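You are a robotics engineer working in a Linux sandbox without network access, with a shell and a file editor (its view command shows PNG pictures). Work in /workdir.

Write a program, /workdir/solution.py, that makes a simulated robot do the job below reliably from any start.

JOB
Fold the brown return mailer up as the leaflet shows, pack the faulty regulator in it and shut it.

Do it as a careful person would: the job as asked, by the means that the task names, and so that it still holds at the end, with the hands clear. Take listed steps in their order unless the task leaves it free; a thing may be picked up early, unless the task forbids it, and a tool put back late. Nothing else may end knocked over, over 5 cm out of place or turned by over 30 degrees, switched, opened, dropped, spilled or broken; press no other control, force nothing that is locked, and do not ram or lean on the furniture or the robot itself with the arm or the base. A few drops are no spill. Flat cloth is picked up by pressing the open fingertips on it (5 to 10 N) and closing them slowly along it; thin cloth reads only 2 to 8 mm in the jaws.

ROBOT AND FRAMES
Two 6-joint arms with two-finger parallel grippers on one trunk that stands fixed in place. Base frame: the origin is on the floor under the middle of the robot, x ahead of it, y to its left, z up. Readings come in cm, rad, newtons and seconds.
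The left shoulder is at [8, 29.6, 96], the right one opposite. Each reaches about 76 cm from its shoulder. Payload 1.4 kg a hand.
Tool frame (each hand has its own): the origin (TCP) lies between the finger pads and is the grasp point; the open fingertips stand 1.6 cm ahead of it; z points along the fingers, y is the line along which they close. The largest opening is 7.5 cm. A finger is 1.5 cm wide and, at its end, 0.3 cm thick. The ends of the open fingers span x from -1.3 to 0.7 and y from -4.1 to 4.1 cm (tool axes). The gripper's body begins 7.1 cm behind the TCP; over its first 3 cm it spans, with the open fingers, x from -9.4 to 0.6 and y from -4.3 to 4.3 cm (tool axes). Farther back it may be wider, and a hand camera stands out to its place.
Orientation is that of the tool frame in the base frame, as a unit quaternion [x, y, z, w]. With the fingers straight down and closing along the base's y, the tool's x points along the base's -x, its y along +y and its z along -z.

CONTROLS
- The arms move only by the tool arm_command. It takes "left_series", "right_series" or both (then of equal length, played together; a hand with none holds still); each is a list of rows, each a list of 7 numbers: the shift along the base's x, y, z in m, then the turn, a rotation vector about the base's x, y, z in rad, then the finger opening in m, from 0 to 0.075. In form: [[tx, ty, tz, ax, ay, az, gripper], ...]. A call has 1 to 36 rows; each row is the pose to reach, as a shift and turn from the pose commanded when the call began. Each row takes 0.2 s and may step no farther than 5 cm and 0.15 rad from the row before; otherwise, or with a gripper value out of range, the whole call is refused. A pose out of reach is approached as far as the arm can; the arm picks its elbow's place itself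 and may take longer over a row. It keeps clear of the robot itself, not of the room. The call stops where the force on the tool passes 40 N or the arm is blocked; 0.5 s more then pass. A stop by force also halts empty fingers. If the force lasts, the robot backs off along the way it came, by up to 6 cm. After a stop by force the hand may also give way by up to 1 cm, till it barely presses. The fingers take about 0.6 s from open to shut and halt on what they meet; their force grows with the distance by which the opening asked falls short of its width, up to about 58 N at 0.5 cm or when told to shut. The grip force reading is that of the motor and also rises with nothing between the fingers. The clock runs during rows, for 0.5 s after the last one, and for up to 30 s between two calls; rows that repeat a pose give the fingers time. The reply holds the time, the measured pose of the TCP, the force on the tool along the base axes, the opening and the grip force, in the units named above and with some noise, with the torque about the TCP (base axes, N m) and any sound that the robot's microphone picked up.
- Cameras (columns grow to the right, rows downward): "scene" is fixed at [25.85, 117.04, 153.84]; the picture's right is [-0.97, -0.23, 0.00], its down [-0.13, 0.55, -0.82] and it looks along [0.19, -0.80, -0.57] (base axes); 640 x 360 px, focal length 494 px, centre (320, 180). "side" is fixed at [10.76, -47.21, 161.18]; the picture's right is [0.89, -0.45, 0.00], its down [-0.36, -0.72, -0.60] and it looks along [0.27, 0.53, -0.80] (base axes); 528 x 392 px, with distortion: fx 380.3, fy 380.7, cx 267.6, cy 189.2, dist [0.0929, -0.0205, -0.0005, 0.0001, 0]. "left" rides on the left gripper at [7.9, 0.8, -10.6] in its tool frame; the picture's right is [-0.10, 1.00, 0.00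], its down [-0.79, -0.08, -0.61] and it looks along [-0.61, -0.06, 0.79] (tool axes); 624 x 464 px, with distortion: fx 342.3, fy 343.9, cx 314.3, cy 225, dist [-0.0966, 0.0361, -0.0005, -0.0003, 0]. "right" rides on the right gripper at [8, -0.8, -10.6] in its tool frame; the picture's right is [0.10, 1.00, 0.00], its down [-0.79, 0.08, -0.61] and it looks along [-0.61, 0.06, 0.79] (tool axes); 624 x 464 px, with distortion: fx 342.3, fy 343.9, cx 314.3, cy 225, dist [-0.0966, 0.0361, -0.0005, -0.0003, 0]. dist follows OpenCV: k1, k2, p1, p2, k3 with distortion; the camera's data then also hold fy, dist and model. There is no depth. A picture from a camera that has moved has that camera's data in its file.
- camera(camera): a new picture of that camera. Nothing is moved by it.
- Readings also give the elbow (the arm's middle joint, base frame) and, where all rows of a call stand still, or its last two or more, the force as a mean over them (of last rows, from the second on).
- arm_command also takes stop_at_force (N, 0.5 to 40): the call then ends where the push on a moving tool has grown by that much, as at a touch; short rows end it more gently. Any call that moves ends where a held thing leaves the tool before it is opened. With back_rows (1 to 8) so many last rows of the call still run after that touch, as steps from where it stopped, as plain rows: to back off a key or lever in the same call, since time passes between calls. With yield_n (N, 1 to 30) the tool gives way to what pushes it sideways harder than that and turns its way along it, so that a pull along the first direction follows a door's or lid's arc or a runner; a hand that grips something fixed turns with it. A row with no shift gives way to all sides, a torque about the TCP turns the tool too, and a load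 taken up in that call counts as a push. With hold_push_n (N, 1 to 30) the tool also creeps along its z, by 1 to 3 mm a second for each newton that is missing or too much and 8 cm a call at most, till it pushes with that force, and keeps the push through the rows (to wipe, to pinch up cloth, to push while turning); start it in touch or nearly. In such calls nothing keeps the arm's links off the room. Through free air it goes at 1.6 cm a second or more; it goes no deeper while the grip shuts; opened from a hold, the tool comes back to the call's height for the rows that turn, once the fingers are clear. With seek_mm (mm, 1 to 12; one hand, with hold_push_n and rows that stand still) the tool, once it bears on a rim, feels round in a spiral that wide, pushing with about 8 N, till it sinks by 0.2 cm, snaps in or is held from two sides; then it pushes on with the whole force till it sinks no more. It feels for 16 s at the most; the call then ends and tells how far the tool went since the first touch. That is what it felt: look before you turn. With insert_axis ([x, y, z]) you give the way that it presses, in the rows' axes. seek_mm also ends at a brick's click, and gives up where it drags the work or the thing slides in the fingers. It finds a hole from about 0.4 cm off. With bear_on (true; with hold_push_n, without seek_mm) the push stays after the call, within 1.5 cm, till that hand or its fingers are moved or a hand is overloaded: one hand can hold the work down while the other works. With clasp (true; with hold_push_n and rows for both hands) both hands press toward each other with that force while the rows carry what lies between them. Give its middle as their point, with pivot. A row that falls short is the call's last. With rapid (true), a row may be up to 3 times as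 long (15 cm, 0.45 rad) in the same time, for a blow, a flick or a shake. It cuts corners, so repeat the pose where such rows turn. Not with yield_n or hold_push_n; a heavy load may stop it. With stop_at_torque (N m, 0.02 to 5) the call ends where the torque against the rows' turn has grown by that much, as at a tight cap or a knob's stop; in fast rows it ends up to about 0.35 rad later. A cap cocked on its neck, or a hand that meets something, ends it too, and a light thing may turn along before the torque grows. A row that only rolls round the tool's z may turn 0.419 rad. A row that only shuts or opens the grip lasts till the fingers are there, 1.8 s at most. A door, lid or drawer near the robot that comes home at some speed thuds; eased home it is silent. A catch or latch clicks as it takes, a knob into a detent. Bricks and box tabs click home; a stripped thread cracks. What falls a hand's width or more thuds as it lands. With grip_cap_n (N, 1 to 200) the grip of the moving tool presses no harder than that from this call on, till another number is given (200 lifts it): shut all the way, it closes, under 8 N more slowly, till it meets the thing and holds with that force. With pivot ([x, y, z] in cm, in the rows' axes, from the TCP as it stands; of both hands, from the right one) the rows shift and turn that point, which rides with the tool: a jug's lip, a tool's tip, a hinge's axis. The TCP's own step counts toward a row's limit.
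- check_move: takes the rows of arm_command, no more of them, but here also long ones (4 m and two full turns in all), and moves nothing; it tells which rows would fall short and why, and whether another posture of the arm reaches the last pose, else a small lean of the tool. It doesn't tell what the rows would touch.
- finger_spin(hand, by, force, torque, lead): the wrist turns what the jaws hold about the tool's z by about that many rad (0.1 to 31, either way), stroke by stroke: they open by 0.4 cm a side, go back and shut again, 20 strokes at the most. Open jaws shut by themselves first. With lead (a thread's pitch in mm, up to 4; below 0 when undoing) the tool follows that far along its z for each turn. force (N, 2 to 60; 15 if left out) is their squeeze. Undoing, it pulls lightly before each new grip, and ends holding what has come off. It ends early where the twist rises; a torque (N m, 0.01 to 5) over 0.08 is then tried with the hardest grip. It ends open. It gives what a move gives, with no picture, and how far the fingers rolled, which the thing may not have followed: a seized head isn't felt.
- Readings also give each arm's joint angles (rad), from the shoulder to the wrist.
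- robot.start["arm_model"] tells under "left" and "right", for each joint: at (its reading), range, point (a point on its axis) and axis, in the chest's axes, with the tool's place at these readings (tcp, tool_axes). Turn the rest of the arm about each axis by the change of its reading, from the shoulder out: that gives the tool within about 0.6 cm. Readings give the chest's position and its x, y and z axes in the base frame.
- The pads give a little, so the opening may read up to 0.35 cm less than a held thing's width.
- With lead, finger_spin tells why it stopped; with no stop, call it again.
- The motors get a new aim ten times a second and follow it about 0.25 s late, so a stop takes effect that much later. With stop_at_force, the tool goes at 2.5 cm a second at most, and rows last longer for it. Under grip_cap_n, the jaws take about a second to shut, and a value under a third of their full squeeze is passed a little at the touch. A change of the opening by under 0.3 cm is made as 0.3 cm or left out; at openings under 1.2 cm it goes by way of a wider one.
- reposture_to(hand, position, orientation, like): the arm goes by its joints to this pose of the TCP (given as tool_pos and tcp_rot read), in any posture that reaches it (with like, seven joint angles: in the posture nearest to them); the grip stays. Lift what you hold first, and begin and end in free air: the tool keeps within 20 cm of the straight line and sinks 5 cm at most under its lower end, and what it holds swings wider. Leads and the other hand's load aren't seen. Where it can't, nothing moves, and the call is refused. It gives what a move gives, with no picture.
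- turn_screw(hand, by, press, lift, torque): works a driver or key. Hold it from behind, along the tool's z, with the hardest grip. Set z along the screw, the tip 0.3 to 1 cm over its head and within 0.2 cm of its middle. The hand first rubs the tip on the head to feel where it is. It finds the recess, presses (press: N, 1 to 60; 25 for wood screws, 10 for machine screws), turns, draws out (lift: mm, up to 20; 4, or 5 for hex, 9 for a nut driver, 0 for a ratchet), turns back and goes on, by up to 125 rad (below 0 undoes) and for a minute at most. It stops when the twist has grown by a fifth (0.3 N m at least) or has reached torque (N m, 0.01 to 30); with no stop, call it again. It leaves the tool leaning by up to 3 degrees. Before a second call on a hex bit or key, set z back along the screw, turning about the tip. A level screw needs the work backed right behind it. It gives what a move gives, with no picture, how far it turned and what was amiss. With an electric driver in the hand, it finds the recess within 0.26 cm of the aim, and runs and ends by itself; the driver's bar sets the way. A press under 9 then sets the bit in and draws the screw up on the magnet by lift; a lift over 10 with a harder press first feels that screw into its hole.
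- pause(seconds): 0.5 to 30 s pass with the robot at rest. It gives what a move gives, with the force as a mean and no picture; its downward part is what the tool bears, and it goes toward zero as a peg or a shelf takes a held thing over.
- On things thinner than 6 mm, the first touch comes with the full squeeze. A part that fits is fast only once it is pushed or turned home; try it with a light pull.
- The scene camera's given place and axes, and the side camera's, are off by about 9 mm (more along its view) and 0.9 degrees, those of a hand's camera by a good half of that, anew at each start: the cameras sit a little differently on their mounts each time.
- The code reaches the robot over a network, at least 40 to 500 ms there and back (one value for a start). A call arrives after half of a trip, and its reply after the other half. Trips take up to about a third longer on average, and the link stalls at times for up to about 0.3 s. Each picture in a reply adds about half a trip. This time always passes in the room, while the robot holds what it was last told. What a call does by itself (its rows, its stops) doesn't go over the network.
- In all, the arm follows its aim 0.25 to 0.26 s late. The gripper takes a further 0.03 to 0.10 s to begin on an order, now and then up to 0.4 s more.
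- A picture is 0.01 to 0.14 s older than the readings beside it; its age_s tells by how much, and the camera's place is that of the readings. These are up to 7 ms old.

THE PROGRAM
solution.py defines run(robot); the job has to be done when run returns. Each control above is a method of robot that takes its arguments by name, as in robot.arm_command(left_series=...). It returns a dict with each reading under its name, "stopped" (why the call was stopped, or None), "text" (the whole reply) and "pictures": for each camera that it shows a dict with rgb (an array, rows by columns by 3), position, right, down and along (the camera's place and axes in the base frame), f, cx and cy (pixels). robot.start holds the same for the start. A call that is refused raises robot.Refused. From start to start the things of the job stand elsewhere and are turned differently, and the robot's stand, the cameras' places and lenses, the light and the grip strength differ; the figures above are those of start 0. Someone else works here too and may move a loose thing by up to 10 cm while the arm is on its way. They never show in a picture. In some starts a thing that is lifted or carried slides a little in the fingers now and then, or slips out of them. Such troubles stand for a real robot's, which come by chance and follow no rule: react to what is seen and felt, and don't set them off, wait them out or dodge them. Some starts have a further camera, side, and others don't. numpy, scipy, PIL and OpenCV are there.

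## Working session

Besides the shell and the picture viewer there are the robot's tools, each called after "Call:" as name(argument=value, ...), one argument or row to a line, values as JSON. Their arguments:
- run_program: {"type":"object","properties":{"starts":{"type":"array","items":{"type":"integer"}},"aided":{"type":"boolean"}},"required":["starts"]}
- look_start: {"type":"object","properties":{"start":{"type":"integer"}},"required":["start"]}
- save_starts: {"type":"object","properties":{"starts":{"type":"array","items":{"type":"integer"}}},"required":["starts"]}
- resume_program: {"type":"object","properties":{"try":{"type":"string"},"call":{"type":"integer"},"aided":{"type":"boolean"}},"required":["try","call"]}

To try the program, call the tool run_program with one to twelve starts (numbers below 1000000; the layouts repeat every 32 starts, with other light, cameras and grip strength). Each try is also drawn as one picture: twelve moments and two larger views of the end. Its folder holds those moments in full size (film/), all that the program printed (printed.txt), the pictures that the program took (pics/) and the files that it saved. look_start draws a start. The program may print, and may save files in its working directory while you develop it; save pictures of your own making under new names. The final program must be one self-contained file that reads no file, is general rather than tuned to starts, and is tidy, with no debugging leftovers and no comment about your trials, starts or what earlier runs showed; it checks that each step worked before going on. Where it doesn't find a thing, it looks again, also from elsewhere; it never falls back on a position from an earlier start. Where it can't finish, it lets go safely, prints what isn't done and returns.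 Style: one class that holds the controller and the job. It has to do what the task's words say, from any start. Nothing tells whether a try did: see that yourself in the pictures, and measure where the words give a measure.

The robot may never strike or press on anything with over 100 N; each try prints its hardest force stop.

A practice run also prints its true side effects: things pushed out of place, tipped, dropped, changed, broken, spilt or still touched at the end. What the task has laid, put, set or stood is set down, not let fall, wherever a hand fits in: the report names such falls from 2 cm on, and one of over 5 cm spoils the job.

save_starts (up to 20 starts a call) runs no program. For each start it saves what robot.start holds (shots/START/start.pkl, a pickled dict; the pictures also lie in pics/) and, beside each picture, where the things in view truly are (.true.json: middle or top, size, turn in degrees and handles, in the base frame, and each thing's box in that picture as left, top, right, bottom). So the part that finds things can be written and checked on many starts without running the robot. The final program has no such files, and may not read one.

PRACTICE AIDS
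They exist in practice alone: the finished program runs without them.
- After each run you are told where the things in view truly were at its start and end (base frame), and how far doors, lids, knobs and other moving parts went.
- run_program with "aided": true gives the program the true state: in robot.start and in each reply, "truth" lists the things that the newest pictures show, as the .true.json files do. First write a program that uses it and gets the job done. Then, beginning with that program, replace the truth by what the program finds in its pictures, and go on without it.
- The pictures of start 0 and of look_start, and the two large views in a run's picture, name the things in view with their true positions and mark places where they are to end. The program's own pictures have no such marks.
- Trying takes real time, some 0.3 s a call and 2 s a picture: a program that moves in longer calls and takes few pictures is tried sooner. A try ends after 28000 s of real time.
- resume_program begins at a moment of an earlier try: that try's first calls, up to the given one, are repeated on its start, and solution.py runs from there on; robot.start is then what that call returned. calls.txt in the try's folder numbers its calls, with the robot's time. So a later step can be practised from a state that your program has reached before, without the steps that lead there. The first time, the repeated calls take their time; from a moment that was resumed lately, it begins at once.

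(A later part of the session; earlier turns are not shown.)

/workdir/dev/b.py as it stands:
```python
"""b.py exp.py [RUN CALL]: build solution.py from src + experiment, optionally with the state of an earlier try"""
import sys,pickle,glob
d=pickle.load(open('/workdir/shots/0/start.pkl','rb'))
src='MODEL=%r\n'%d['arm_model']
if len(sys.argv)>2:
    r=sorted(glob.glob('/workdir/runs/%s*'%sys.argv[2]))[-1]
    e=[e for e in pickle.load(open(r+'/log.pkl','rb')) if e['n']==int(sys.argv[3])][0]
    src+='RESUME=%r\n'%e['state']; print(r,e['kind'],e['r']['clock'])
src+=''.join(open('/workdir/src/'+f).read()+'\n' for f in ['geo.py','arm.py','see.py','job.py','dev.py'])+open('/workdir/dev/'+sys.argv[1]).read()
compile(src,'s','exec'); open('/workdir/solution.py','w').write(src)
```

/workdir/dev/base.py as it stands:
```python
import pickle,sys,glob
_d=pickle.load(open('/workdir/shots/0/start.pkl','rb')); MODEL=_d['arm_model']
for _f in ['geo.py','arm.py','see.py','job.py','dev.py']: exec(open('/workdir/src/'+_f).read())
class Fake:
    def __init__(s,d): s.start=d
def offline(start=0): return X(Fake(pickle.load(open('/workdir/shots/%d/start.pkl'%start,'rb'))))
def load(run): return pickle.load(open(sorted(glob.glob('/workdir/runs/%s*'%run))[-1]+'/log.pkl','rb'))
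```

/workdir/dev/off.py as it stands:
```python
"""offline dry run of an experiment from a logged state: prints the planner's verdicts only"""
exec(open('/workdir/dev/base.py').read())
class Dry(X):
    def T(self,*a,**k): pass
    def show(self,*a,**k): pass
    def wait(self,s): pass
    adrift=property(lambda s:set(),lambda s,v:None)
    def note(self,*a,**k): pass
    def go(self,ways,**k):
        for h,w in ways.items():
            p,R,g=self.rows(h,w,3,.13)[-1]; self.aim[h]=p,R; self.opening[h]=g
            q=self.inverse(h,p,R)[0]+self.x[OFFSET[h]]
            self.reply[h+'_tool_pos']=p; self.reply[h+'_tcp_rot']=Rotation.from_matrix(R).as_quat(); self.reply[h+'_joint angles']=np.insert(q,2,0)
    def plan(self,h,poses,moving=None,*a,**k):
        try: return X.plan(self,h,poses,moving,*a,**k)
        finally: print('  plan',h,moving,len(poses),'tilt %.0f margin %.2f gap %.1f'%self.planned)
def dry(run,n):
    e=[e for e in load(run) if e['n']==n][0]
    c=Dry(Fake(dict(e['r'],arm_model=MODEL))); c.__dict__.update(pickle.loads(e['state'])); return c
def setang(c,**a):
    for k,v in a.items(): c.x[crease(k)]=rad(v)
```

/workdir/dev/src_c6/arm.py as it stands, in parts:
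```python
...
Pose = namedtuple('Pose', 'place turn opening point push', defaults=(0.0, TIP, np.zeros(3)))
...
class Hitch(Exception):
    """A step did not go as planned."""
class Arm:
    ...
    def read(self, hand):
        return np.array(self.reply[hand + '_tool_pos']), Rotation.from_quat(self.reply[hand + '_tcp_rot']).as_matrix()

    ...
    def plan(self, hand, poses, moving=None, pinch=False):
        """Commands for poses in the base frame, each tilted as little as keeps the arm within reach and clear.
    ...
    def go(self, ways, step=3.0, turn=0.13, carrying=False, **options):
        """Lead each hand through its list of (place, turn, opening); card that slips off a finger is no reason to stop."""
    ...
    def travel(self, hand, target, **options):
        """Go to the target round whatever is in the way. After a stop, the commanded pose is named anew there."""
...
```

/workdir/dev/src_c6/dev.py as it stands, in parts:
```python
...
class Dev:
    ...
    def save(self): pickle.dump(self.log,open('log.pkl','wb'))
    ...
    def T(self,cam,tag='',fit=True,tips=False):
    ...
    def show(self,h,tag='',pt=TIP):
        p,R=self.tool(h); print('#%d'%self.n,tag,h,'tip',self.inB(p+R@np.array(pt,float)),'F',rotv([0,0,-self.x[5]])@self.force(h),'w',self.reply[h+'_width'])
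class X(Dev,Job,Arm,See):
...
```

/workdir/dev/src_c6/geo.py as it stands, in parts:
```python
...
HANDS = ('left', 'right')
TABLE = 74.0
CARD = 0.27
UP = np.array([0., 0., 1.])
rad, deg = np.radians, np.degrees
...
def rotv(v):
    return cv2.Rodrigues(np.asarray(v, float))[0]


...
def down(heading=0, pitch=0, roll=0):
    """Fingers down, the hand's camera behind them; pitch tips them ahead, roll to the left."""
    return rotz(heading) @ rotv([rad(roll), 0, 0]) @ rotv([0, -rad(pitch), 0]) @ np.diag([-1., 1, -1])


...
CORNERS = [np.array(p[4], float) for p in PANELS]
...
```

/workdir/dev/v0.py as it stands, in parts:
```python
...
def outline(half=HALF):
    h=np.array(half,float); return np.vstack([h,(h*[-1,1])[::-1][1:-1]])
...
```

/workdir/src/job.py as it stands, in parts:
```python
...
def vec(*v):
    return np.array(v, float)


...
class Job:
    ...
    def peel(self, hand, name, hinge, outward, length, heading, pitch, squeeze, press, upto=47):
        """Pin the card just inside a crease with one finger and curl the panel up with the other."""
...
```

```bash
cd /workdir
cat dev/f1.py; grep -h "peel(" dev/*.py | head; python3 - <<'E'
import pickle
L=pickle.load(open('/workdir/dev/lay.pkl','rb')); print(type(L)); 
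for k in (L if isinstance(L,dict) else range(len(L))): print(k,L[k])
E
```

```text
def calib(c):
    c.T('scene')
    for h,views in (('left',[((40,18,90),0,0,0),((42,26,84),30,20,0),((40,12,84),-50,20,10),((44,20,82),-10,10,-25)]),('right',[((42,0,88),40,20,0),((38,4,84),0,10,20),((42,6,84),80,25,0)])):
        for i,(p,a,b,r) in enumerate(views):
            c.mv(h,(np.array(p,float),down(a,b,r),7.5)); c.T(h,tips=i<2)
        c.mv(h,(np.array([34,36 if h=='left' else -20,92.]),down(0,10),7.5))
        print(h,deg(c.x[OFFSET[h]]),c.x[MOUNT[h]])
def run(robot):
    c=X(robot)
    try:
        calib(c)
        R=c.D(-20,10,-15)
        c.mv('left',c.W('left',(-3,2,3),R,0),c.W('left',(-3,2,.27),R,0,F=(0,0,-26)),step=1.5); c.show('left')
        for tilt,pitch,N in [(8,15,10),(8,15,13),(4,15,13),(8,5,13)]:
            R=c.D(0,pitch,tilt); pt=(0.5,-3.75,1.6)
            c.mv('right',c.W('right',(-3,-12.3,7),R,7.5,pt),c.W('right',(-3,-12.3,1.5),R,7.5,pt)); c.T('right')
            c.mv('right',c.W('right',(-3,-12.3,0),R,7.5,pt,(0,0,-2)),c.W('right',(-3,-10.95,0),R,7.5,pt,(0,N,-1)),step=.5); c.show('right','',pt)
            a0=0
            for a1 in (12,24,40,60):
                way=[]
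                for a in np.arange(a0+4,a1+.1,4):
                    t=rad(a); n=N*np.interp(a,[0,20,45,60],[1,1,.6,.45])
                    way.append(c.W('right',(-3,-5.645-5.3*np.cos(t),5.3*np.sin(t)-a/60),R,7.5,pt,(0,n,np.interp(a,[0,12,25],[1,2.5,0]))))
                c.mv('right',*way); a0=a1; an=c.T('right',fit=False); c.show('right',a1,pt)
                if an.get('front',0)<2: break
            else: break
    finally: c.save()
        peel(c,'left',(-15.305,0),(-1,0),5.2,90,10,9,22,0,45)
        peel(c,'left',(-9,-7.8),(-1,0),5.1,90,10,7,18,0,45)
        c.peel('left',(-15.305,-2),(-1,0),5.2,90,10,9,22)
        c.peel('left',(15.305,-2),(1,0),5.2,90,10,9,22)
        c.peel('left','topL',(-15.305,-1),(-1,0),5.2,90,20,11,25,35)
        c.peel('left','topR',(15.305,-1),(1,0),5.2,90,20,11,25,35); c.T('scene')
def peel(c,h,hinge,d,L,head,pitch,cap,F,X,upto,inset=1.0,look=True):
<class 'dict'>
0 {'brown return mailer': {'name': 'brown return mailer', 'centre': [43.1, 24.0, 74.1], 'size': [18.6, 11.3, 0.3], 'yaw': 34.0, 'tilt': 0, 'foot_top_z': [74.0, 74.3], 'box': [228, 100, 407, 268]}, 'faulty regulator': {'name': 'faulty regulator', 'centre': [49.6, -11.9, 76.0], 'size': [10.8, 5.2, 3.2], 'yaw': -152.0, 'tilt': 0, 'foot_top_z': [74.4, 77.6], 'box': [13, 236, 96, 300]}, 'brown return mailer inside': {'name': 'brown return mailer inside', 'top': [42.8, 24.4, 74.3], 'size': [14.2, 8.6], 'yaw': 34.0}, 'brown return mailer left back ear': {'name': 'brown return mailer left back ear', 'centre': [29.0, 24.3, 74.1], 'handles': [[27.6, 22.9, 74.1]], 'moves': 'turns', 'axis': [-0.56, 0.83, 0.0], 'pivot': [30.9, 25.9, 74.1], 'now': 0.0, 'shut_open': [90.0, 0.0], 'box': [276, 33, 348, 101]}, 'brown return mailer left outer wall': {'name': 'brown return mailer left outer wall',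 'centre': [33.1, 17.3, 74.1], 'moves': 'turns', 'axis': [-0.56, 0.83, 0.0], 'pivot': [35.3, 18.8, 74.1], 'now': -0.0, 'shut_open': [90.0, 0.0], 'box': [189, 55, 305, 169]}, 'brown return mailer left lid wing': {'name': 'brown return mailer left lid wing', 'centre': [25.4, 32.0, 74.1], 'handles': [[23.3, 32.1, 74.1]], 'moves': 'turns', 'axis': [-0.56, 0.83, 0.0], 'pivot': [27.1, 32.9, 74.1], 'now': 0.0, 'shut_open': [90.0, 0.0], 'box': [351, -21, 450, 73]}, 'brown return mailer back wall': {'name': 'brown return mailer back wall', 'centre': [38.4, 30.9, 74.1], 'moves': 'turns', 'axis': [0.83, 0.56, 0.0], 'pivot': [39.9, 28.7, 74.1], 'now': -0.0, 'shut_open': [90.0, 0.0], 'box': [307, 65, 432, 220]}, 'brown return mailer left wall top': {'name': 'brown return mailer left wall top', 'centre': [30.7, 15.6, 74.1], 'moves': 'turns', 'axis': [-0.56, 0.83, 0.0], 'pivot': [31.0, 15.8, 74.1], 'now': 0.0, 'shut_open': [90.0, 0.0], 'box': [188, 53, 265, 131]}, 'brown return mailer left inner wall': {'name': 'brown return mailer left inner wall', 'centre': [28.2, 13.9, 74.1], 'handles': [[26.7, 12.9, 74.1]], 'moves': 'turns', 'axis': [-0.56, 0.83, 0.0], 'pivot': [30.4, 15.4, 74.1], 'now': 0.0, 'shut_open': [90.0, 0.0], 'box': [149, 8, 261, 128]}, 'brown return mailer lid': {'name': 'brown return mailer lid', 'centre': [33.8, 37.6, 74.1], 'moves': 'turns', 'axis': [0.83, 0.56, 0.0], 'pivot': [36.9, 33.1, 74.1], 'now': -0.0, 'shut_open': [90.0, 0.0], 'box': [353, -15, 530, 190]}, 'brown return mailer left front ear': {'name': 'brown return mailer left front ear', 'centre': [38.2, 10.8, 74.1], 'handles': [[36.3, 10.0, 74.1]], 'moves': 'turns', 'axis': [-0.56, 0.83, 0.0], 'pivot': [40.3, 12.0, 74.1], 'now': -0.0, 'shut_open': [90.0, 0.0], 'box': [173, 139, 228, 197]}, 'brown return mailer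 front wall': {'name': 'brown return mailer front wall', 'centre': [47.7, 17.2, 74.1], 'moves': 'turns', 'axis': [-0.83, -0.56, 0.0], 'pivot': [46.2, 19.4, 74.1], 'now': 0.0, 'shut_open': [90.0, 0.0], 'box': [200, 171, 332, 286]}, 'brown return mailer tuck flap': {'name': 'brown return mailer tuck flap', 'centre': [29.4, 44.0, 74.1], 'handles': [[28.6, 45.3, 74.1]], 'moves': 'turns', 'axis': [0.83, 0.56, 0.0], 'pivot': [30.7, 42.1, 74.1], 'now': -0.0, 'shut_open': [90.0, 0.0], 'box': [457, -19, 565, 129]}, 'brown return mailer right back ear': {'name': 'brown return mailer right back ear', 'centre': [47.9, 37.2, 74.1], 'handles': [[49.8, 38.0, 74.1]], 'moves': 'turns', 'axis': [0.56, -0.83, 0.0], 'pivot': [45.8, 36.0, 74.1], 'now': 0.0, 'shut_open': [90.0, 0.0], 'box': [407, 212, 421, 235]}, 'brown return mailer right lid wing': {'name': 'brown return mailer right lid wing', 'centre': [42.1, 43.4, 74.1], 'handles': [[42.8, 45.4, 74.1]], 'moves': 'turns', 'axis': [0.56, -0.83, 0.0], 'pivot': [40.7, 42.1, 74.1], 'now': 0.0, 'shut_open': [90.0, 0.0], 'box': [442, 134, 526, 196]}, 'brown return mailer right outer wall': {'name': 'brown return mailer right outer wall', 'centre': [53.0, 30.8, 74.1], 'moves': 'turns', 'axis': [0.56, -0.83, 0.0], 'pivot': [50.8, 29.3, 74.1], 'now': -0.0, 'shut_open': [90.0, 0.0], 'box': [334, 221, 423, 292]}}
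1 {'brown return mailer': {'name': 'brown return mailer', 'centre': [46.9, 2.6, 74.1], 'size': [18.6, 11.3, 0.3], 'yaw': -99.0, 'tilt': 0, 'foot_top_z': [74.0, 74.3], 'box': [168, 177, 351, 261]}, 'faulty regulator': {'name': 'faulty regulator', 'centre': [52.4, -25.3, 76.0], 'size': [10.8, 5.2, 3.2], 'yaw': 57.0, 'tilt': 0, 'foot_top_z': [74.4, 77.6], 'box': [12, 270, 109, 314]}, 'brown return mailer inside': {'name': 'brown return mailer inside', 'top': [47.3, 2.6, 74.3], 'size': [14.2, 8.6], 'yaw': -99.0}, 'brown return mailer front wall': {'name': 'brown return mailer front wall', 'centre': [38.7, 3.9, 74.1], 'moves': 'turns', 'axis': [0.16, 0.99, 0.0], 'pivot': [41.3, 3.5, 74.1], 'now': 0.0, 'shut_open': [90.0, 0.0], 'box': [157, 127, 353, 180]}, 'brown return mailer left front ear': {'name': 'brown return mailer left front ear', 'centre': [40.6, 15.2, 74.1], 'handles': [[41.3, 17.1, 74.1]], 'moves': 'turns', 'axis': [0.99, -0.16, 0.0], 'pivot': [40.0, 12.8, 74.1], 'now': -0.0, 'shut_open': [90.0, 0.0], 'box': [348, 132, 404, 178]}, 'brown return mailer left outer wall': {'name': 'brown return mailer left outer wall', 'centre': [48.8, 14.5, 74.1], 'moves': 'turns', 'axis': [0.99, -0.16, 0.0], 'pivot': [48.4, 11.8, 74.1], 'now': -0.0, 'shut_open': [90.0, 0.0], 'box': [343, 178, 403, 262]}, 'brown return mailer right front ear': {'name': 'brown return mailer right front ear', 'centre': [37.0, -7.4, 74.1], 'handles': [[37.1, -9.4, 74.1]], 'moves': 'turns', 'axis': [-0.99, 0.16, 0.0], 'pivot': [37.2, -5.0, 74.1], 'now': -0.0, 'shut_open': [90.0, 0.0], 'box': [109, 130, 171, 177]}, 'brown return mailer left wall top': {'name': 'brown return mailer left wall top', 'centre': [49.3, 17.4, 74.1], 'moves': 'turns', 'axis': [0.99, -0.16, 0.0], 'pivot': [49.2, 17.1, 74.1], 'now':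 0.0, 'shut_open': [90.0, 0.0], 'box': [386, 181, 408, 259]}, 'brown return mailer left inner wall': {'name': 'brown return mailer left inner wall', 'centre': [49.7, 20.3, 74.1], 'handles': [[50.0, 22.1, 74.1]], 'moves': 'turns', 'axis': [0.99, -0.16, 0.0], 'pivot': [49.3, 17.7, 74.1], 'now': 0.0, 'shut_open': [90.0, 0.0], 'box': [391, 181, 455, 259]}, 'brown return mailer right outer wall': {'name': 'brown return mailer right outer wall', 'centre': [45.0, -9.2, 74.1], 'moves': 'turns', 'axis': [-0.99, 0.16, 0.0], 'pivot': [45.4, -6.6, 74.1], 'now': -0.0, 'shut_open': [90.0, 0.0], 'box': [116, 176, 183, 260]}, 'brown return mailer back wall': {'name': 'brown return mailer back wall', 'centre': [55.1, 1.3, 74.1], 'moves': 'turns', 'axis': [-0.16, -0.99, 0.0], 'pivot': [52.5, 1.7, 74.1], 'now': -0.0, 'shut_open': [90.0, 0.0], 'box': [221, 260, 341, 290]}, 'brown return mailer left back ear': {'name': 'brown return mailer left back ear', 'centre': [56.8, 12.7, 74.1], 'handles': [[56.7, 14.7, 74.1]], 'moves': 'turns', 'axis': [0.99, -0.16, 0.0], 'pivot': [56.6, 10.2, 74.1], 'now': 0.0, 'shut_open': [90.0, 0.0], 'box': [337, 261, 382, 288]}, 'brown return mailer right wall top': {'name': 'brown return mailer right wall top', 'centre': [44.6, -12.2, 74.1], 'moves': 'turns', 'axis': [-0.99, 0.16, 0.0], 'pivot': [44.6, -11.8, 74.1], 'now': 0.0, 'shut_open': [90.0, 0.0], 'box': [112, 180, 147, 257]}, 'brown return mailer right inner wall': {'name': 'brown return mailer right inner wall', 'centre': [44.1, -15.1, 74.1], 'handles': [[43.8, -16.9, 74.1]], 'moves': 'turns', 'axis': [-0.99, 0.16, 0.0], 'pivot': [44.5, -12.5, 74.1], 'now': 0.0, 'shut_open': [90.0, 0.0], 'box': [66, 180, 142, 257]}, 'brown return mailer right back ear': {'name': 'brown return mailer right back ear', 'centre':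 [53.2, -10.0, 74.1], 'handles': [[52.5, -11.9, 74.1]], 'moves': 'turns', 'axis': [-0.99, 0.16, 0.0], 'pivot': [53.8, -7.6, 74.1], 'now': 0.0, 'shut_open': [90.0, 0.0], 'box': [152, 260, 161, 267]}, 'brown return mailer lid': {'name': 'brown return mailer lid', 'centre': [63.2, 0.0, 74.1], 'moves': 'turns', 'axis': [-0.16, -0.99, 0.0], 'pivot': [57.7, 0.9, 74.1], 'now': -0.0, 'shut_open': [90.0, 0.0], 'box': [219, 289, 332, 338]}}
2 {'brown return mailer': {'name': 'brown return mailer', 'centre': [40.7, 15.7, 74.1], 'size': [18.6, 11.3, 0.3], 'yaw': -67.0, 'tilt': 0, 'foot_top_z': [74.0, 74.3], 'box': [173, 42, 387, 217]}, 'faulty regulator': {'name': 'faulty regulator', 'centre': [46.0, -15.9, 76.0], 'size': [10.8, 5.2, 3.2], 'yaw': 87.0, 'tilt': 0, 'foot_top_z': [74.4, 77.6], 'box': [-9, 197, 82, 234]}, 'brown return mailer inside': {'name': 'brown return mailer inside', 'top': [41.1, 15.8, 74.3], 'size': [14.2, 8.6], 'yaw': -67.0}, 'brown return mailer left front ear': {'name': 'brown return mailer left front ear', 'centre': [28.7, 22.9, 74.1], 'handles': [[28.3, 24.9, 74.1]], 'moves': 'turns', 'axis': [0.92, 0.4, 0.0], 'pivot': [29.5, 20.6, 74.1], 'now': -0.0, 'shut_open': [90.0, 0.0], 'box': [300, -22, 385, 41]}, 'brown return mailer left outer wall': {'name': 'brown return mailer left outer wall', 'centre': [36.0, 26.7, 74.1], 'moves': 'turns', 'axis': [0.92, 0.4, 0.0], 'pivot': [37.0, 24.2, 74.1], 'now': -0.0, 'shut_open': [90.0, 0.0], 'box': [334, 4, 439, 149]}, 'brown return mailer front wall': {'name': 'brown return mailer front wall', 'centre': [33.1, 12.4, 74.1], 'moves': 'turns', 'axis': [-0.4, 0.92, 0.0], 'pivot': [35.5, 13.4, 74.1], 'now': 0.0, 'shut_open': [90.0, 0.0], 'box': [137, -20, 331, 141]}, 'brown return mailer left wall top': {'name': 'brown return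 mailer left wall top', 'centre': [34.8, 29.4, 74.1], 'moves': 'turns', 'axis': [0.92, 0.4, 0.0], 'pivot': [34.9, 29.1, 74.1], 'now': 0.0, 'shut_open': [90.0, 0.0], 'box': [395, 6, 443, 123]}, 'brown return mailer left inner wall': {'name': 'brown return mailer left inner wall', 'centre': [33.6, 32.1, 74.1], 'handles': [[32.9, 33.8, 74.1]], 'moves': 'turns', 'axis': [0.92, 0.4, 0.0], 'pivot': [34.7, 29.7, 74.1], 'now': 0.0, 'shut_open': [90.0, 0.0], 'box': [401, -21, 497, 120]}, 'brown return mailer left back ear': {'name': 'brown return mailer left back ear', 'centre': [43.7, 29.4, 74.1], 'handles': [[42.6, 31.1, 74.1]], 'moves': 'turns', 'axis': [0.92, 0.4, 0.0], 'pivot': [44.9, 27.2, 74.1], 'now': 0.0, 'shut_open': [90.0, 0.0], 'box': [385, 130, 444, 184]}, 'brown return mailer back wall': {'name': 'brown return mailer back wall', 'centre': [48.4, 18.9, 74.1], 'moves': 'turns', 'axis': [0.4, -0.92, 0.0], 'pivot': [45.9, 17.9, 74.1], 'now': -0.0, 'shut_open': [90.0, 0.0], 'box': [243, 150, 401, 245]}, 'brown return mailer right front ear': {'name': 'brown return mailer right front ear', 'centre': [37.8, 1.9, 74.1], 'handles': [[38.9, 0.2, 74.1]], 'moves': 'turns', 'axis': [-0.92, -0.4, 0.0], 'pivot': [36.6, 4.1, 74.1], 'now': -0.0, 'shut_open': [90.0, 0.0], 'box': [117, 97, 175, 159]}, 'brown return mailer right outer wall': {'name': 'brown return mailer right outer wall', 'centre': [45.5, 4.6, 74.1], 'moves': 'turns', 'axis': [-0.92, -0.4, 0.0], 'pivot': [44.4, 7.1, 74.1], 'now': -0.0, 'shut_open': [90.0, 0.0], 'box': [138, 140, 241, 224]}, 'brown return mailer left lid wing': {'name': 'brown return mailer left lid wing', 'centre': [51.9, 31.5, 74.1], 'handles': [[52.4, 33.5, 74.1]], 'moves': 'turns', 'axis': [0.92, 0.4, 0.0], 'pivot': [52.4, 29.6, 74.1], 'now': 0.0,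 'shut_open': [90.0, 0.0], 'box': [396, 190, 447, 209]}, 'brown return mailer lid': {'name': 'brown return mailer lid', 'centre': [55.8, 22.2, 74.1], 'moves': 'turns', 'axis': [0.4, -0.92, 0.0], 'pivot': [50.8, 20.0, 74.1], 'now': -0.0, 'shut_open': [90.0, 0.0], 'box': [273, 191, 410, 292]}, 'brown return mailer right wall top': {'name': 'brown return mailer right wall top', 'centre': [46.7, 1.9, 74.1], 'moves': 'turns', 'axis': [-0.92, -0.4, 0.0], 'pivot': [46.5, 2.2, 74.1], 'now': 0.0, 'shut_open': [90.0, 0.0], 'box': [138, 165, 190, 218]}, 'brown return mailer right back ear': {'name': 'brown return mailer right back ear', 'centre': [52.8, 8.4, 74.1], 'handles': [[53.2, 6.4, 74.1]], 'moves': 'turns', 'axis': [-0.92, -0.4, 0.0], 'pivot': [52.0, 10.7, 74.1], 'now': 0.0, 'shut_open': [90.0, 0.0], 'box': [227, 217, 267, 250]}}
3 {'brown return mailer': {'name': 'brown return mailer', 'centre': [47.6, 12.7, 74.1], 'size': [18.6, 11.3, 0.3], 'yaw': -100.0, 'tilt': 0, 'foot_top_z': [74.0, 74.3], 'box': [235, 168, 380, 253]}, 'faulty regulator': {'name': 'faulty regulator', 'centre': [58.3, -19.7, 76.0], 'size': [10.8, 5.2, 3.2], 'yaw': 89.0, 'tilt': 0, 'foot_top_z': [74.4, 77.6], 'box': [72, 271, 138, 301]}, 'brown return mailer inside': {'name': 'brown return mailer inside', 'top': [48.0, 12.6, 74.3], 'size': [14.2, 8.6], 'yaw': -100.0}, 'brown return mailer front wall': {'name': 'brown return mailer front wall', 'centre': [39.5, 14.1, 74.1], 'moves': 'turns', 'axis': [0.17, 0.99, 0.0], 'pivot': [42.1, 13.6, 74.1], 'now': 0.0, 'shut_open': [90.0, 0.0], 'box': [237, 128, 388, 184]}, 'brown return mailer right front ear': {'name': 'brown return mailer right front ear', 'centre': [37.6, 2.8, 74.1], 'handles': [[37.7, 0.8, 74.1]], 'moves': 'turns', 'axis': [-0.99, 0.17, 0.0], 'pivot':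 [37.9, 5.2, 74.1], 'now': -0.0, 'shut_open': [90.0, 0.0], 'box': [194, 129, 238, 168]}, 'brown return mailer left front ear': {'name': 'brown return mailer left front ear', 'centre': [41.6, 25.4, 74.1], 'handles': [[42.3, 27.2, 74.1]], 'moves': 'turns', 'axis': [0.99, -0.17, 0.0], 'pivot': [40.9, 23.0, 74.1], 'now': -0.0, 'shut_open': [90.0, 0.0], 'box': [378, 146, 424, 184]}, 'brown return mailer right outer wall': {'name': 'brown return mailer right outer wall', 'centre': [45.6, 0.8, 74.1], 'moves': 'turns', 'axis': [-0.99, 0.17, 0.0], 'pivot': [46.0, 3.5, 74.1], 'now': -0.0, 'shut_open': [90.0, 0.0], 'box': [192, 163, 237, 241]}, 'brown return mailer left outer wall': {'name': 'brown return mailer left outer wall', 'centre': [49.7, 24.5, 74.1], 'moves': 'turns', 'axis': [0.99, -0.17, 0.0], 'pivot': [49.2, 21.9, 74.1], 'now': -0.0, 'shut_open': [90.0, 0.0], 'box': [363, 183, 407, 257]}, 'brown return mailer right wall top': {'name': 'brown return mailer right wall top', 'centre': [45.1, -2.1, 74.1], 'moves': 'turns', 'axis': [-0.99, 0.17, 0.0], 'pivot': [45.1, -1.7, 74.1], 'now': 0.0, 'shut_open': [90.0, 0.0], 'box': [188, 166, 198, 222]}, 'brown return mailer left wall top': {'name': 'brown return mailer left wall top', 'centre': [50.2, 27.4, 74.1], 'moves': 'turns', 'axis': [0.99, -0.17, 0.0], 'pivot': [50.2, 27.1, 74.1], 'now': 0.0, 'shut_open': [90.0, 0.0], 'box': [399, 229, 409, 254]}, 'brown return mailer right inner wall': {'name': 'brown return mailer right inner wall', 'centre': [44.6, -5.0, 74.1], 'handles': [[44.3, -6.8, 74.1]], 'moves': 'turns', 'axis': [-0.99, 0.17, 0.0], 'pivot': [45.0, -2.4, 74.1], 'now': 0.0, 'shut_open': [90.0, 0.0], 'box': [147, 164, 194, 234]}, 'brown return mailer left inner wall': {'name': 'brown return mailer left inner wall', 'centre':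 [50.7, 30.3, 74.1], 'handles': [[51.0, 32.1, 74.1]], 'moves': 'turns', 'axis': [0.99, -0.17, 0.0], 'pivot': [50.3, 27.7, 74.1], 'now': 0.0, 'shut_open': [90.0, 0.0], 'box': [403, 191, 459, 255]}, 'brown return mailer back wall': {'name': 'brown return mailer back wall', 'centre': [55.8, 11.2, 74.1], 'moves': 'turns', 'axis': [-0.17, -0.99, 0.0], 'pivot': [53.2, 11.7, 74.1], 'now': -0.0, 'shut_open': [90.0, 0.0], 'box': [238, 241, 361, 279]}, 'brown return mailer right back ear': {'name': 'brown return mailer right back ear', 'centre': [53.7, 0.0, 74.1], 'handles': [[53.0, -1.9, 74.1]], 'moves': 'turns', 'axis': [-0.99, 0.17, 0.0], 'pivot': [54.4, 2.4, 74.1], 'now': 0.0, 'shut_open': [90.0, 0.0], 'box': [233, 242, 239, 268]}, 'brown return mailer left back ear': {'name': 'brown return mailer left back ear', 'centre': [57.7, 22.6, 74.1], 'handles': [[57.6, 24.6, 74.1]], 'moves': 'turns', 'axis': [0.99, -0.17, 0.0], 'pivot': [57.4, 20.1, 74.1], 'now': 0.0, 'shut_open': [90.0, 0.0], 'box': [355, 253, 395, 278]}, 'brown return mailer lid': {'name': 'brown return mailer lid', 'centre': [63.9, 9.8, 74.1], 'moves': 'turns', 'axis': [-0.17, -0.99, 0.0], 'pivot': [58.4, 10.8, 74.1], 'now': -0.0, 'shut_open': [90.0, 0.0], 'box': [244, 269, 350, 325]}}
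< truncated lines 40-65 >
...4, 394, 221]}, 'faulty regulator': {'name': 'faulty regulator', 'centre': [42.8, -28.1, 76.0], 'size': [10.8, 5.2, 3.2], 'yaw': -89.0, 'tilt': 0, 'foot_top_z': [74.4, 77.6], 'box': [-11, 204, 66, 240]}, 'brown return mailer inside': {'name': 'brown return mailer inside', 'top': [39.9, 10.1, 74.3], 'size': [14.2, 8.6], 'yaw': -59.0}, 'brown return mailer right front ear': {'name': 'brown return mailer right front ear', 'centre': [38.5, -4.2, 74.1], 'handles': [[39.9, -5.7, 74.1]], 'moves': 'turns', 'axis': [-0.85, -0.52, 0.0], 'pivot': [37.1, -2.2, 74.1], 'now': -0.0, 'shut_open': [90.0, 0.0], 'box': [164, 131, 212, 183]}, 'brown return mailer left front ear': {'name': 'brown return mailer left front ear', 'centre': [26.6, 15.4, 74.1], 'handles': [[26.0, 17.3, 74.1]], 'moves': 'turns', 'axis': [0.85, 0.52, 0.0], 'pivot': [27.8, 13.2, 74.1], 'now': -0.0, 'shut_open': [90.0, 0.0], 'box': [297, -13, 368, 54]}, 'brown return mailer front wall': {'name': 'brown return mailer front wall', 'centre': [32.5, 5.6, 74.1], 'moves': 'turns', 'axis': [-0.52, 0.85, 0.0], 'pivot': [34.7, 6.9, 74.1], 'now': 0.0, 'shut_open': [90.0, 0.0], 'box': [178, 12, 330, 162]}, 'brown return mailer left outer wall': {'name': 'brown return mailer left outer wall', 'centre': [33.4, 20.1, 74.1], 'moves': 'turns', 'axis': [0.85, 0.52, 0.0], 'pivot': [34.7, 17.8, 74.1], 'now': -0.0, 'shut_open': [90.0, 0.0], 'box': [332, 14, 435, 135]}, 'brown return mailer left wall top': {'name': 'brown return mailer left wall top', 'centre': [31.8, 22.7, 74.1], 'moves': 'turns', 'axis': [0.85, 0.52, 0.0], 'pivot': [32.0, 22.4, 74.1], 'now': 0.0, 'shut_open': [90.0, 0.0], 'box': [378, 15, 438, 104]}, 'brown return mailer left inner wall': {'name': 'brown return mailer left inner wall', 'centre':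 [30.3, 25.2, 74.1], 'handles': [[29.3, 26.7, 74.1]], 'moves': 'turns', 'axis': [0.85, 0.52, 0.0], 'pivot': [31.6, 22.9, 74.1], 'now': 0.0, 'shut_open': [90.0, 0.0], 'box': [381, -21, 480, 101]}, 'brown return mailer right outer wall': {'name': 'brown return mailer right outer wall', 'centre': [45.8, -0.4, 74.1], 'moves': 'turns', 'axis': [-0.85, -0.52, 0.0], 'pivot': [44.4, 1.9, 74.1], 'now': -0.0, 'shut_open': [90.0, 0.0], 'box': [184, 163, 276, 241]}, 'brown return mailer right wall top': {'name': 'brown return mailer right wall top', 'centre': [47.3, -3.0, 74.1], 'moves': 'turns', 'axis': [-0.85, -0.52, 0.0], 'pivot': [47.2, -2.7, 74.1], 'now': 0.0, 'shut_open': [90.0, 0.0], 'box': [184, 189, 248, 242]}, 'brown return mailer right inner wall': {'name': 'brown return mailer right inner wall', 'centre': [48.9, -5.5, 74.1], 'handles': [[49.8, -7.0, 74.1]], 'moves': 'turns', 'axis': [-0.85, -0.52, 0.0], 'pivot': [47.5, -3.2, 74.1], 'now': 0.0, 'shut_open': [90.0, 0.0], 'box': [162, 192, 244, 245]}, 'brown return mailer left back ear': {'name': 'brown return mailer left back ear', 'centre': [40.6, 23.9, 74.1], 'handles': [[39.3, 25.4, 74.1]], 'moves': 'turns', 'axis': [0.85, 0.52, 0.0], 'pivot': [42.1, 21.9, 74.1], 'now': 0.0, 'shut_open': [90.0, 0.0], 'box': [392, 111, 445, 167]}, 'brown return mailer back wall': {'name': 'brown return mailer back wall', 'centre': [46.7, 14.2, 74.1], 'moves': 'turns', 'axis': [0.52, -0.85, 0.0], 'pivot': [44.4, 12.8, 74.1], 'now': -0.0, 'shut_open': [90.0, 0.0], 'box': [278, 137, 415, 242]}, 'regulator tray': {'name': 'regulator tray', 'centre': [42.8, -27.7, 74.7], 'size': [16.0, 13.0, 1.4], 'yaw': -89.0, 'tilt': 0, 'foot_top_z': [74.0, 75.4], 'box': [-13, 161, 114, 263]}, 'brown return mailer left lid wing': {'name': 'brown return mailer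 left lid wing', 'centre': [48.5, 27.1, 74.1], 'handles': [[48.7, 29.2, 74.1]], 'moves': 'turns', 'axis': [0.85, 0.52, 0.0], 'pivot': [49.2, 25.3, 74.1], 'now': 0.0, 'shut_open': [90.0, 0.0], 'box': [410, 168, 470, 222]}}
30 {'brown return mailer': {'name': 'brown return mailer', 'centre': [49.3, 27.9, 74.1], 'size': [18.6, 11.3, 0.3], 'yaw': -58.0, 'tilt': 0, 'foot_top_z': [74.0, 74.3], 'box': [262, 157, 414, 285]}, 'faulty regulator': {'name': 'faulty regulator', 'centre': [56.7, -11.7, 76.0], 'size': [10.8, 5.2, 3.2], 'yaw': -88.0, 'tilt': 0, 'foot_top_z': [74.4, 77.6], 'box': [25, 257, 105, 290]}, 'brown return mailer inside': {'name': 'brown return mailer inside', 'top': [49.6, 28.1, 74.3], 'size': [14.2, 8.6], 'yaw': -58.0}, 'brown return mailer left front ear': {'name': 'brown return mailer left front ear', 'centre': [36.3, 33.3, 74.1], 'handles': [[35.6, 35.2, 74.1]], 'moves': 'turns', 'axis': [0.85, 0.53, 0.0], 'pivot': [37.4, 31.1, 74.1], 'now': -0.0, 'shut_open': [90.0, 0.0], 'box': [380, 104, 448, 157]}, 'brown return mailer front wall': {'name': 'brown return mailer front wall', 'centre': [42.2, 23.5, 74.1], 'moves': 'turns', 'axis': [-0.53, 0.85, 0.0], 'pivot': [44.5, 24.9, 74.1], 'now': 0.0, 'shut_open': [90.0, 0.0], 'box': [236, 116, 403, 229]}, 'brown return mailer left outer wall': {'name': 'brown return mailer left outer wall', 'centre': [42.9, 38.1, 74.1], 'moves': 'turns', 'axis': [0.85, 0.53, 0.0], 'pivot': [44.3, 35.8, 74.1], 'now': -0.0, 'shut_open': [90.0, 0.0], 'box': [404, 130, 487, 223]}, 'brown return mailer left wall top': {'name': 'brown return mailer left wall top', 'centre': [41.4, 40.6, 74.1], 'moves': 'turns', 'axis': [0.85, 0.53, 0.0], 'pivot': [41.5, 40.3, 74.1], 'now': 0.0, 'shut_open': [90.0, 0.0], 'box': [455, 131, 491, 211]}, 'brown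 return mailer right front ear': {'name': 'brown return mailer right front ear', 'centre': [48.4, 13.8, 74.1], 'handles': [[49.7, 12.4, 74.1]], 'moves': 'turns', 'axis': [-0.85, -0.53, 0.0], 'pivot': [46.9, 15.8, 74.1], 'now': -0.0, 'shut_open': [90.0, 0.0], 'box': [227, 199, 263, 243]}, 'brown return mailer left inner wall': {'name': 'brown return mailer left inner wall', 'centre': [39.8, 43.1, 74.1], 'handles': [[38.8, 44.7, 74.1]], 'moves': 'turns', 'axis': [0.85, 0.53, 0.0], 'pivot': [41.2, 40.9, 74.1], 'now': 0.0, 'shut_open': [90.0, 0.0], 'box': [461, 107, 537, 209]}, 'brown return mailer right outer wall': {'name': 'brown return mailer right outer wall', 'centre': [55.6, 17.7, 74.1], 'moves': 'turns', 'axis': [-0.85, -0.53, 0.0], 'pivot': [54.2, 20.0, 74.1], 'now': -0.0, 'shut_open': [90.0, 0.0], 'box': [229, 229, 313, 298]}, 'brown return mailer left back ear': {'name': 'brown return mailer left back ear', 'centre': [50.2, 41.9, 74.1], 'handles': [[48.8, 43.4, 74.1]], 'moves': 'turns', 'axis': [0.85, 0.53, 0.0], 'pivot': [51.6, 39.9, 74.1], 'now': 0.0, 'shut_open': [90.0, 0.0], 'box': [464, 217, 491, 240]}, 'brown return mailer back wall': {'name': 'brown return mailer back wall', 'centre': [56.3, 32.3, 74.1], 'moves': 'turns', 'axis': [0.53, -0.85, 0.0], 'pivot': [54.1, 30.9, 74.1], 'now': -0.0, 'shut_open': [90.0, 0.0], 'box': [315, 248, 407, 306]}, 'brown return mailer right wall top': {'name': 'brown return mailer right wall top', 'centre': [57.2, 15.1, 74.1], 'moves': 'turns', 'axis': [-0.85, -0.53, 0.0], 'pivot': [57.0, 15.5, 74.1], 'now': 0.0, 'shut_open': [90.0, 0.0], 'box': [229, 247, 280, 298]}, 'brown return mailer right inner wall': {'name': 'brown return mailer right inner wall', 'centre': [58.7, 12.7, 74.1], 'handles': [[59.7, 11.1, 74.1]], 'moves':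 'turns', 'axis': [-0.85, -0.53, 0.0], 'pivot': [57.3, 14.9, 74.1], 'now': 0.0, 'shut_open': [90.0, 0.0], 'box': [226, 249, 277, 308]}, 'brown return mailer right back ear': {'name': 'brown return mailer right back ear', 'centre': [62.2, 22.5, 74.1], 'handles': [[63.0, 20.6, 74.1]], 'moves': 'turns', 'axis': [-0.85, -0.53, 0.0], 'pivot': [61.1, 24.7, 74.1], 'now': 0.0, 'shut_open': [90.0, 0.0], 'box': [287, 285, 333, 310]}, 'brown return mailer left lid wing': {'name': 'brown return mailer left lid wing', 'centre': [58.0, 45.2, 74.1], 'handles': [[58.2, 47.3, 74.1]], 'moves': 'turns', 'axis': [0.85, 0.53, 0.0], 'pivot': [58.8, 43.4, 74.1], 'now': 0.0, 'shut_open': [90.0, 0.0]}}
31 {'brown return mailer': {'name': 'brown return mailer', 'centre': [46.9, 12.7, 74.1], 'size': [18.6, 11.3, 0.3], 'yaw': -75.0, 'tilt': 0, 'foot_top_z': [74.0, 74.3], 'box': [177, 119, 373, 248]}, 'faulty regulator': {'name': 'faulty regulator', 'centre': [40.1, -25.2, 76.0], 'size': [10.8, 5.2, 3.2], 'yaw': 173.0, 'tilt': 0, 'foot_top_z': [74.4, 77.6]}, 'brown return mailer inside': {'name': 'brown return mailer inside', 'top': [47.3, 12.8, 74.3], 'size': [14.2, 8.6], 'yaw': -75.0}, 'brown return mailer left front ear': {'name': 'brown return mailer left front ear', 'centre': [36.0, 21.6, 74.1], 'handles': [[35.9, 23.6, 74.1]], 'moves': 'turns', 'axis': [0.96, 0.27, 0.0], 'pivot': [36.5, 19.2, 74.1], 'now': -0.0, 'shut_open': [90.0, 0.0], 'box': [313, 58, 385, 118]}, 'brown return mailer front wall': {'name': 'brown return mailer front wall', 'centre': [39.0, 10.5, 74.1], 'moves': 'turns', 'axis': [-0.27, 0.96, 0.0], 'pivot': [41.5, 11.2, 74.1], 'now': 0.0, 'shut_open': [90.0, 0.0], 'box': [147, 66, 335, 185]}, 'brown return mailer left outer wall': {'name': 'brown return mailer left outer wall',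 'centre': [43.7, 24.3, 74.1], 'moves': 'turns', 'axis': [0.96, 0.27, 0.0], 'pivot': [44.5, 21.7, 74.1], 'now': -0.0, 'shut_open': [90.0, 0.0], 'box': [337, 95, 419, 208]}, 'brown return mailer left wall top': {'name': 'brown return mailer left wall top', 'centre': [42.9, 27.2, 74.1], 'moves': 'turns', 'axis': [0.96, 0.27, 0.0], 'pivot': [43.0, 26.8, 74.1], 'now': 0.0, 'shut_open': [90.0, 0.0], 'box': [392, 98, 423, 191]}, 'brown return mailer left inner wall': {'name': 'brown return mailer left inner wall', 'centre': [42.2, 30.0, 74.1], 'handles': [[41.7, 31.7, 74.1]], 'moves': 'turns', 'axis': [0.96, 0.27, 0.0], 'pivot': [42.9, 27.5, 74.1], 'now': 0.0, 'shut_open': [90.0, 0.0], 'box': [399, 78, 472, 190]}, 'brown return mailer right front ear': {'name': 'brown return mailer right front ear', 'centre': [42.1, -0.5, 74.1], 'handles': [[43.0, -2.3, 74.1]], 'moves': 'turns', 'axis': [-0.96, -0.27, 0.0], 'pivot': [41.3, 1.8, 74.1], 'now': -0.0, 'shut_open': [90.0, 0.0], 'box': [121, 145, 177, 197]}, 'regulator tray': {'name': 'regulator tray', 'centre': [40.5, -25.3, 74.7], 'size': [16.0, 13.0, 1.4], 'yaw': 173.0, 'tilt': 0, 'foot_top_z': [74.0, 75.4], 'box': [-13, 169, 36, 246]}, 'brown return mailer left back ear': {'name': 'brown return mailer left back ear', 'centre': [51.8, 26.0, 74.1], 'handles': [[50.9, 27.8, 74.1]], 'moves': 'turns', 'axis': [0.96, 0.27, 0.0], 'pivot': [52.6, 23.6, 74.1], 'now': 0.0, 'shut_open': [90.0, 0.0], 'box': [370, 196, 422, 240]}, 'brown return mailer right inner wall': {'name': 'brown return mailer right inner wall', 'centre': [51.7, -4.5, 74.1], 'handles': [[52.2, -6.3, 74.1]], 'moves': 'turns', 'axis': [-0.96, -0.27, 0.0], 'pivot': [51.0, -2.0, 74.1], 'now': 0.0, 'shut_open': [90.0, 0.0], 'box': [107, 204, 189, 274]}, 'brown return mailer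 back wall': {'name': 'brown return mailer back wall', 'centre': [55.0, 14.9, 74.1], 'moves': 'turns', 'axis': [0.27, -0.96, 0.0], 'pivot': [52.4, 14.2, 74.1], 'now': -0.0, 'shut_open': [90.0, 0.0], 'box': [250, 209, 382, 279]}, 'brown return mailer right wall top': {'name': 'brown return mailer right wall top', 'centre': [50.9, -1.7, 74.1], 'moves': 'turns', 'axis': [-0.96, -0.27, 0.0], 'pivot': [50.8, -1.4, 74.1], 'now': 0.0, 'shut_open': [90.0, 0.0], 'box': [137, 202, 191, 261]}, 'brown return mailer right outer wall': {'name': 'brown return mailer right outer wall', 'centre': [50.1, 1.2, 74.1], 'moves': 'turns', 'axis': [-0.96, -0.27, 0.0], 'pivot': [49.4, 3.7, 74.1], 'now': -0.0, 'shut_open': [90.0, 0.0], 'box': [138, 184, 213, 259]}, 'brown return mailer left lid wing': {'name': 'brown return mailer left lid wing', 'centre': [60.2, 26.9, 74.1], 'handles': [[60.9, 28.8, 74.1]], 'moves': 'turns', 'axis': [0.96, 0.27, 0.0], 'pivot': [60.4, 25.0, 74.1], 'now': 0.0, 'shut_open': [90.0, 0.0], 'box': [377, 242, 425, 292]}}
```

```bash
cd /workdir; cat >> src/geo.py <<'E'


def build_inland():
    """The flat blank as a map, four cells to the centimetre, of the distance from its outline."""
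    chart = np.zeros((256, 256), np.uint8)
    for corners in CORNERS:
        cv2.fillConvexPoly(chart, np.round(corners[:, :2] * 4 + 128).astype(np.int32), 1)
    return cv2.distanceTransform(cv2.morphologyEx(chart, cv2.MORPH_CLOSE, np.ones((3, 3), np.uint8)), cv2.DIST_L2, 5) / 4


INLAND = build_inland()


def inland(points):
    cells = np.clip(np.round(points * 4).astype(int) + 128, 0, 255)
    return INLAND[cells[..., 1], cells[..., 0]]


def stood(stands, points):
    """Flat points as they lie for each stand (x, y, turn)."""
    place = (points @ (1, 1j)) * np.exp(1j * stands[..., 2, None]) + (stands[..., :2] @ (1, 1j))[..., None]
    return np.stack([place.real, place.imag], -1)
E
python3 - <<'E'
s=open('/workdir/src/job.py').read()
a=s.index("    def peel(")
s=s[:a]+'''    def pressing_pose(self, hand, place, height=0.0, force=0.0):
        """Shut fingers on the flat card, leaning the more the farther it is from the shoulder."""
        out = place - self.arm[hand]['point'][0, :2]
        pitch = np.interp(np.linalg.norm(out), [42, 50, 58], [12, 20, 30])
        return Pose(vec(*place, TABLE + CARD + height), down(deg(np.arctan2(out[1], out[0])), pitch), point=vec(0.6, 0, 1.6), push=-force * UP)

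    def drag(self, change, force=10, step=1.0):
        """One stroke with a fingertip of each hand pressed on the blank, which follows only in part."""
        stand = self.x[[0, 1, 5]]
        spots = np.mgrid[-20:21:1.5, -10:27:1.5].reshape(2, -1).T
        spots = spots[inland(spots) > 1.6]
        for share in (1.5, 1.2, 1, 0.8, 0.65, 0.5, 0.4, 0.3, 0.2):
            paths = stood(stand + np.outer(np.linspace(0, share, 10), change), spots)
            slipped = (paths - stand[:2]) @ rotv(stand[2] * UP)[:2, :2]
            fit = (inland(slipped).min(0) > 1.2) & (paths[..., 0].min(0) > self.edge + 2)
            reach = [np.linalg.norm(paths - self.arm[hand]['point'][0, :2], axis=-1) for hand in HANDS]
            left, right = (np.flatnonzero(fit & (far.max(0) < 57) & (far.min(0) > 27)) for far in reach)
            apart = np.linalg.norm(spots[left, None] - spots[right], axis=-1)
            abreast = (paths[:, left, None, 1] - paths[:, None, right, 1]).min(0)
            score = np.minimum(apart, 24) + 0.2 * np.minimum(abreast, 20) - 0.1 * (reach[0].max(0)[left, None] + reach[1].max(0)[right])
            score[(apart < 17) | (abreast < 10)] = -np.inf
            if score.size and np.isfinite(score.max()):
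                break
        else:
            raise Hitch('no two places to press on')
        i, j = np.unravel_index(score.argmax(), score.shape)
        print('  drag', share, spots[left[i]], spots[right[j]], change * share * (1, 1, 57.3))  # DEV
        ways = {}
        for hand, path in zip(HANDS, (paths[:, left[i]], paths[:, right[j]])):
            poses = [self.pressing_pose(hand, path[0], height, push) for height, push in ((4, 0), (0.8, 0), (0, 4), (0, force))]
            poses += [self.pressing_pose(hand, place, 0, force) for place in path[1:]]
            above, *ways[hand] = self.plan(hand, poses + [self.pressing_pose(hand, path[-1], height) for height in (0.6, 5)], 'floor')
            self.travel(hand, above)
        self.go({hand: way[:-2] for hand, way in ways.items()}, step=step)
        for hand in HANDS: self.show(hand)  # DEV
        self.go({hand: way[-2:] for hand, way in ways.items()}, step=2)

'''+s[a:]
open('/workdir/src/job.py','w').write(s)
E
cat > dev/j1.py <<'E'
def run(robot):
    c=X(robot); c.edge=25
    try:
        for force,step in ((10,1),(5,1),(16,1),(10,.3),(10,2.5)):
            s0=c.x[[0,1,5]].copy()
            c.drag(vec(-1,1,rad(25)),force,step); c.T('left')
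            print(force,step,'moved',(c.x[[0,1,5]]-s0)*(1,1,57.3))
    except Hitch as e: print('HITCH',e)
    finally: c.save()
E
python3 dev/b.py j1.py 013 15
```

```text
/workdir/runs/013_start3 move 26.1
```

Call:
resume_program(
  try="013_start3",
  call=15,
  aided=true,
)

```text
start 3: the program crashed; ended at 26 s after 0 calls; force stops 0; side effects: none; picture: runs/057_start3/film.png
truly, at the start (base frame, cm): brown return mailer middle [47.6, 12.7, 74.1], turned -100.0 degrees; faulty regulator middle [58.3, -19.7, 76.0], turned 89.0 degrees; brown return mailer inside top [48.0, 12.6, 74.3], turned -100.0 degrees; brown return mailer front wall middle [39.5, 14.1, 74.1], turned to 0.0 degrees (shut 90.0, open 0.0); brown return mailer right front ear middle [37.6, 2.8, 74.1], turned to -0.0 degrees (shut 90.0, open 0.0); brown return mailer left front ear middle [41.6, 25.4, 74.1], turned to -0.0 degrees (shut 90.0, open 0.0); brown return mailer right outer wall middle [45.6, 0.8, 74.1], turned to -0.0 degrees (shut 90.0, open 0.0); brown return mailer left outer wall middle [49.7, 24.5, 74.1], turned to -0.0 degrees (shut 90.0, open 0.0); brown return mailer right wall top middle [45.1, -2.1, 74.1], turned to 0.0 degrees (shut 90.0, open 0.0); brown return mailer left wall top middle [50.2, 27.4, 74.1], turned to 0.0 degrees (shut 90.0, open 0.0); brown return mailer right inner wall middle [44.6, -5.0, 74.1], turned to 0.0 degrees (shut 90.0, open 0.0); brown return mailer left inner wall middle [50.7, 30.3, 74.1], turned to 0.0 degrees (shut 90.0, open 0.0); brown return mailer back wall middle [55.8, 11.2, 74.1], turned to -0.0 degrees (shut 90.0, open 0.0); brown return mailer right back ear middle [53.7, 0.0, 74.1], turned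 to 0.0 degrees (shut 90.0, open 0.0); brown return mailer left back ear middle [57.7, 22.6, 74.1], turned to 0.0 degrees (shut 90.0, open 0.0); brown return mailer lid middle [63.9, 9.8, 74.1], turned to -0.0 degrees (shut 90.0, open 0.0)
truly, at the end (base frame, cm): brown return mailer middle [47.6, 12.7, 74.1], turned -100.0 degrees; faulty regulator middle [58.3, -19.7, 76.0], turned 89.0 degrees; brown return mailer inside top [48.0, 12.6, 74.3], turned -100.0 degrees; brown return mailer left front ear middle [41.6, 25.4, 74.1], turned to -0.0 degrees (shut 90.0, open 0.0); brown return mailer left inner wall middle [50.7, 30.3, 74.1], turned to 0.0 degrees (shut 90.0, open 0.0); brown return mailer right inner wall middle [44.6, -5.0, 74.1], turned to 0.0 degrees (shut 90.0, open 0.0); brown return mailer left wall top middle [50.2, 27.4, 74.1], turned to 0.0 degrees (shut 90.0, open 0.0); brown return mailer left outer wall middle [49.7, 24.5, 74.1], turned to -0.0 degrees (shut 90.0, open 0.0); brown return mailer right wall top middle [45.1, -2.1, 74.1], turned to 0.0 degrees (shut 90.0, open 0.0); brown return mailer front wall middle [39.5, 14.1, 74.1], turned to 0.0 degrees (shut 90.0, open 0.0); brown return mailer right front ear middle [37.6, 2.8, 74.1], turned to -0.0 degrees (shut 90.0, open 0.0); brown return mailer right outer wall middle [45.6, 0.8, 74.1], turned to -0.0 degrees (shut 90.0, open 0.0); regulator tray middle [58.3, -20.1, 74.7], turned 89.0 degrees; brown return mailer left back ear middle [57.7, 22.6, 74.1], turned to 0.0 degrees (shut 90.0, open 0.0); brown return mailer right back ear middle [53.7, 0.0, 74.1], turned to 0.0 degrees (shut 90.0, open 0.0); brown return mailer back wall middle [55.8, 11.2, 74.1], turned to -0.0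 degrees (shut 90.0, open 0.0)
truly, parts that move: brown return mailer front wall turns from 90 (shut) to 0 (open) degrees: 0 at the start, 0 to 0 on the way, 0 at the end; brown return mailer right front ear turns from 90 (shut) to 0 (open) degrees: -0 at the start, -0 to -0 on the way, -0 at the end; brown return mailer left front ear turns from 90 (shut) to 0 (open) degrees: -0 at the start, -0 to -0 on the way, -0 at the end; brown return mailer right outer wall turns from 90 (shut) to 0 (open) degrees: -0 at the start, -0 to -0 on the way, -0 at the end; brown return mailer left outer wall turns from 90 (shut) to 0 (open) degrees: -0 at the start, -0 to -0 on the way, -0 at the end; brown return mailer right wall top turns from 90 (shut) to 0 (open) degrees: 0 at the start, 0 to 0 on the way, 0 at the end; brown return mailer left wall top turns from 90 (shut) to 0 (open) degrees: 0 at the start, 0 to 0 on the way, 0 at the end; brown return mailer right inner wall turns from 90 (shut) to 0 (open) degrees: 0 at the start, 0 to 0 on the way, 0 at the end
Traceback (most recent call last):
  File "solution.py", line 1188, in run
    c.drag(vec(-1,1,rad(25)),force,step); c.T('left')
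    ~~~~~~^^^^^^^^^^^^^^^^^^^^^^^^^^^^^^
  File "solution.py", line 749, in drag
    abreast = (paths[:, left, None, 1] - paths[:, None, right, 1]).min(0)
               ~~~~~~~~~~~~~~~~~~~~~~~~^~~~~~~~~~~~~~~~~~~~~~~~~~
ValueError: operands could not be broadcast together with shapes (210,10,1) (10,1,51)
```

```bash
cd /workdir; sed -i 's/abreast = (paths\[:, left, None, 1\] - paths\[:, None, right, 1\]).min(0)/abreast = (paths[..., 1][:, left, None] - paths[..., 1][:, None, right]).min(0)/' src/job.py
cat > dev/t1.py <<'E'
exec(open('/workdir/dev/off.py').read())
c=dry('013',15); c.edge=25; print(c.x[:6],c.aim['left'][0],c.opening)
c.drag(vec(-1,1,rad(25)))
E
python3 dev/t1.py && python3 dev/b.py j1.py 013 15
```

```text
[47.62 12.7  74.14  0.    0.   -1.74] [34. 36. 92.] {'left': np.float64(7.5), 'right': np.float64(7.5)}
  drag 1.5 [-11.    0.5] [11.5 -8.5] [-1.5  1.5 37.5]
  plan left floor 15 tilt 0 margin 0.95 gap 5.5
  plan right floor 15 tilt 0 margin 0.83 gap 5.5
/workdir/runs/013_start3 move 26.1
```

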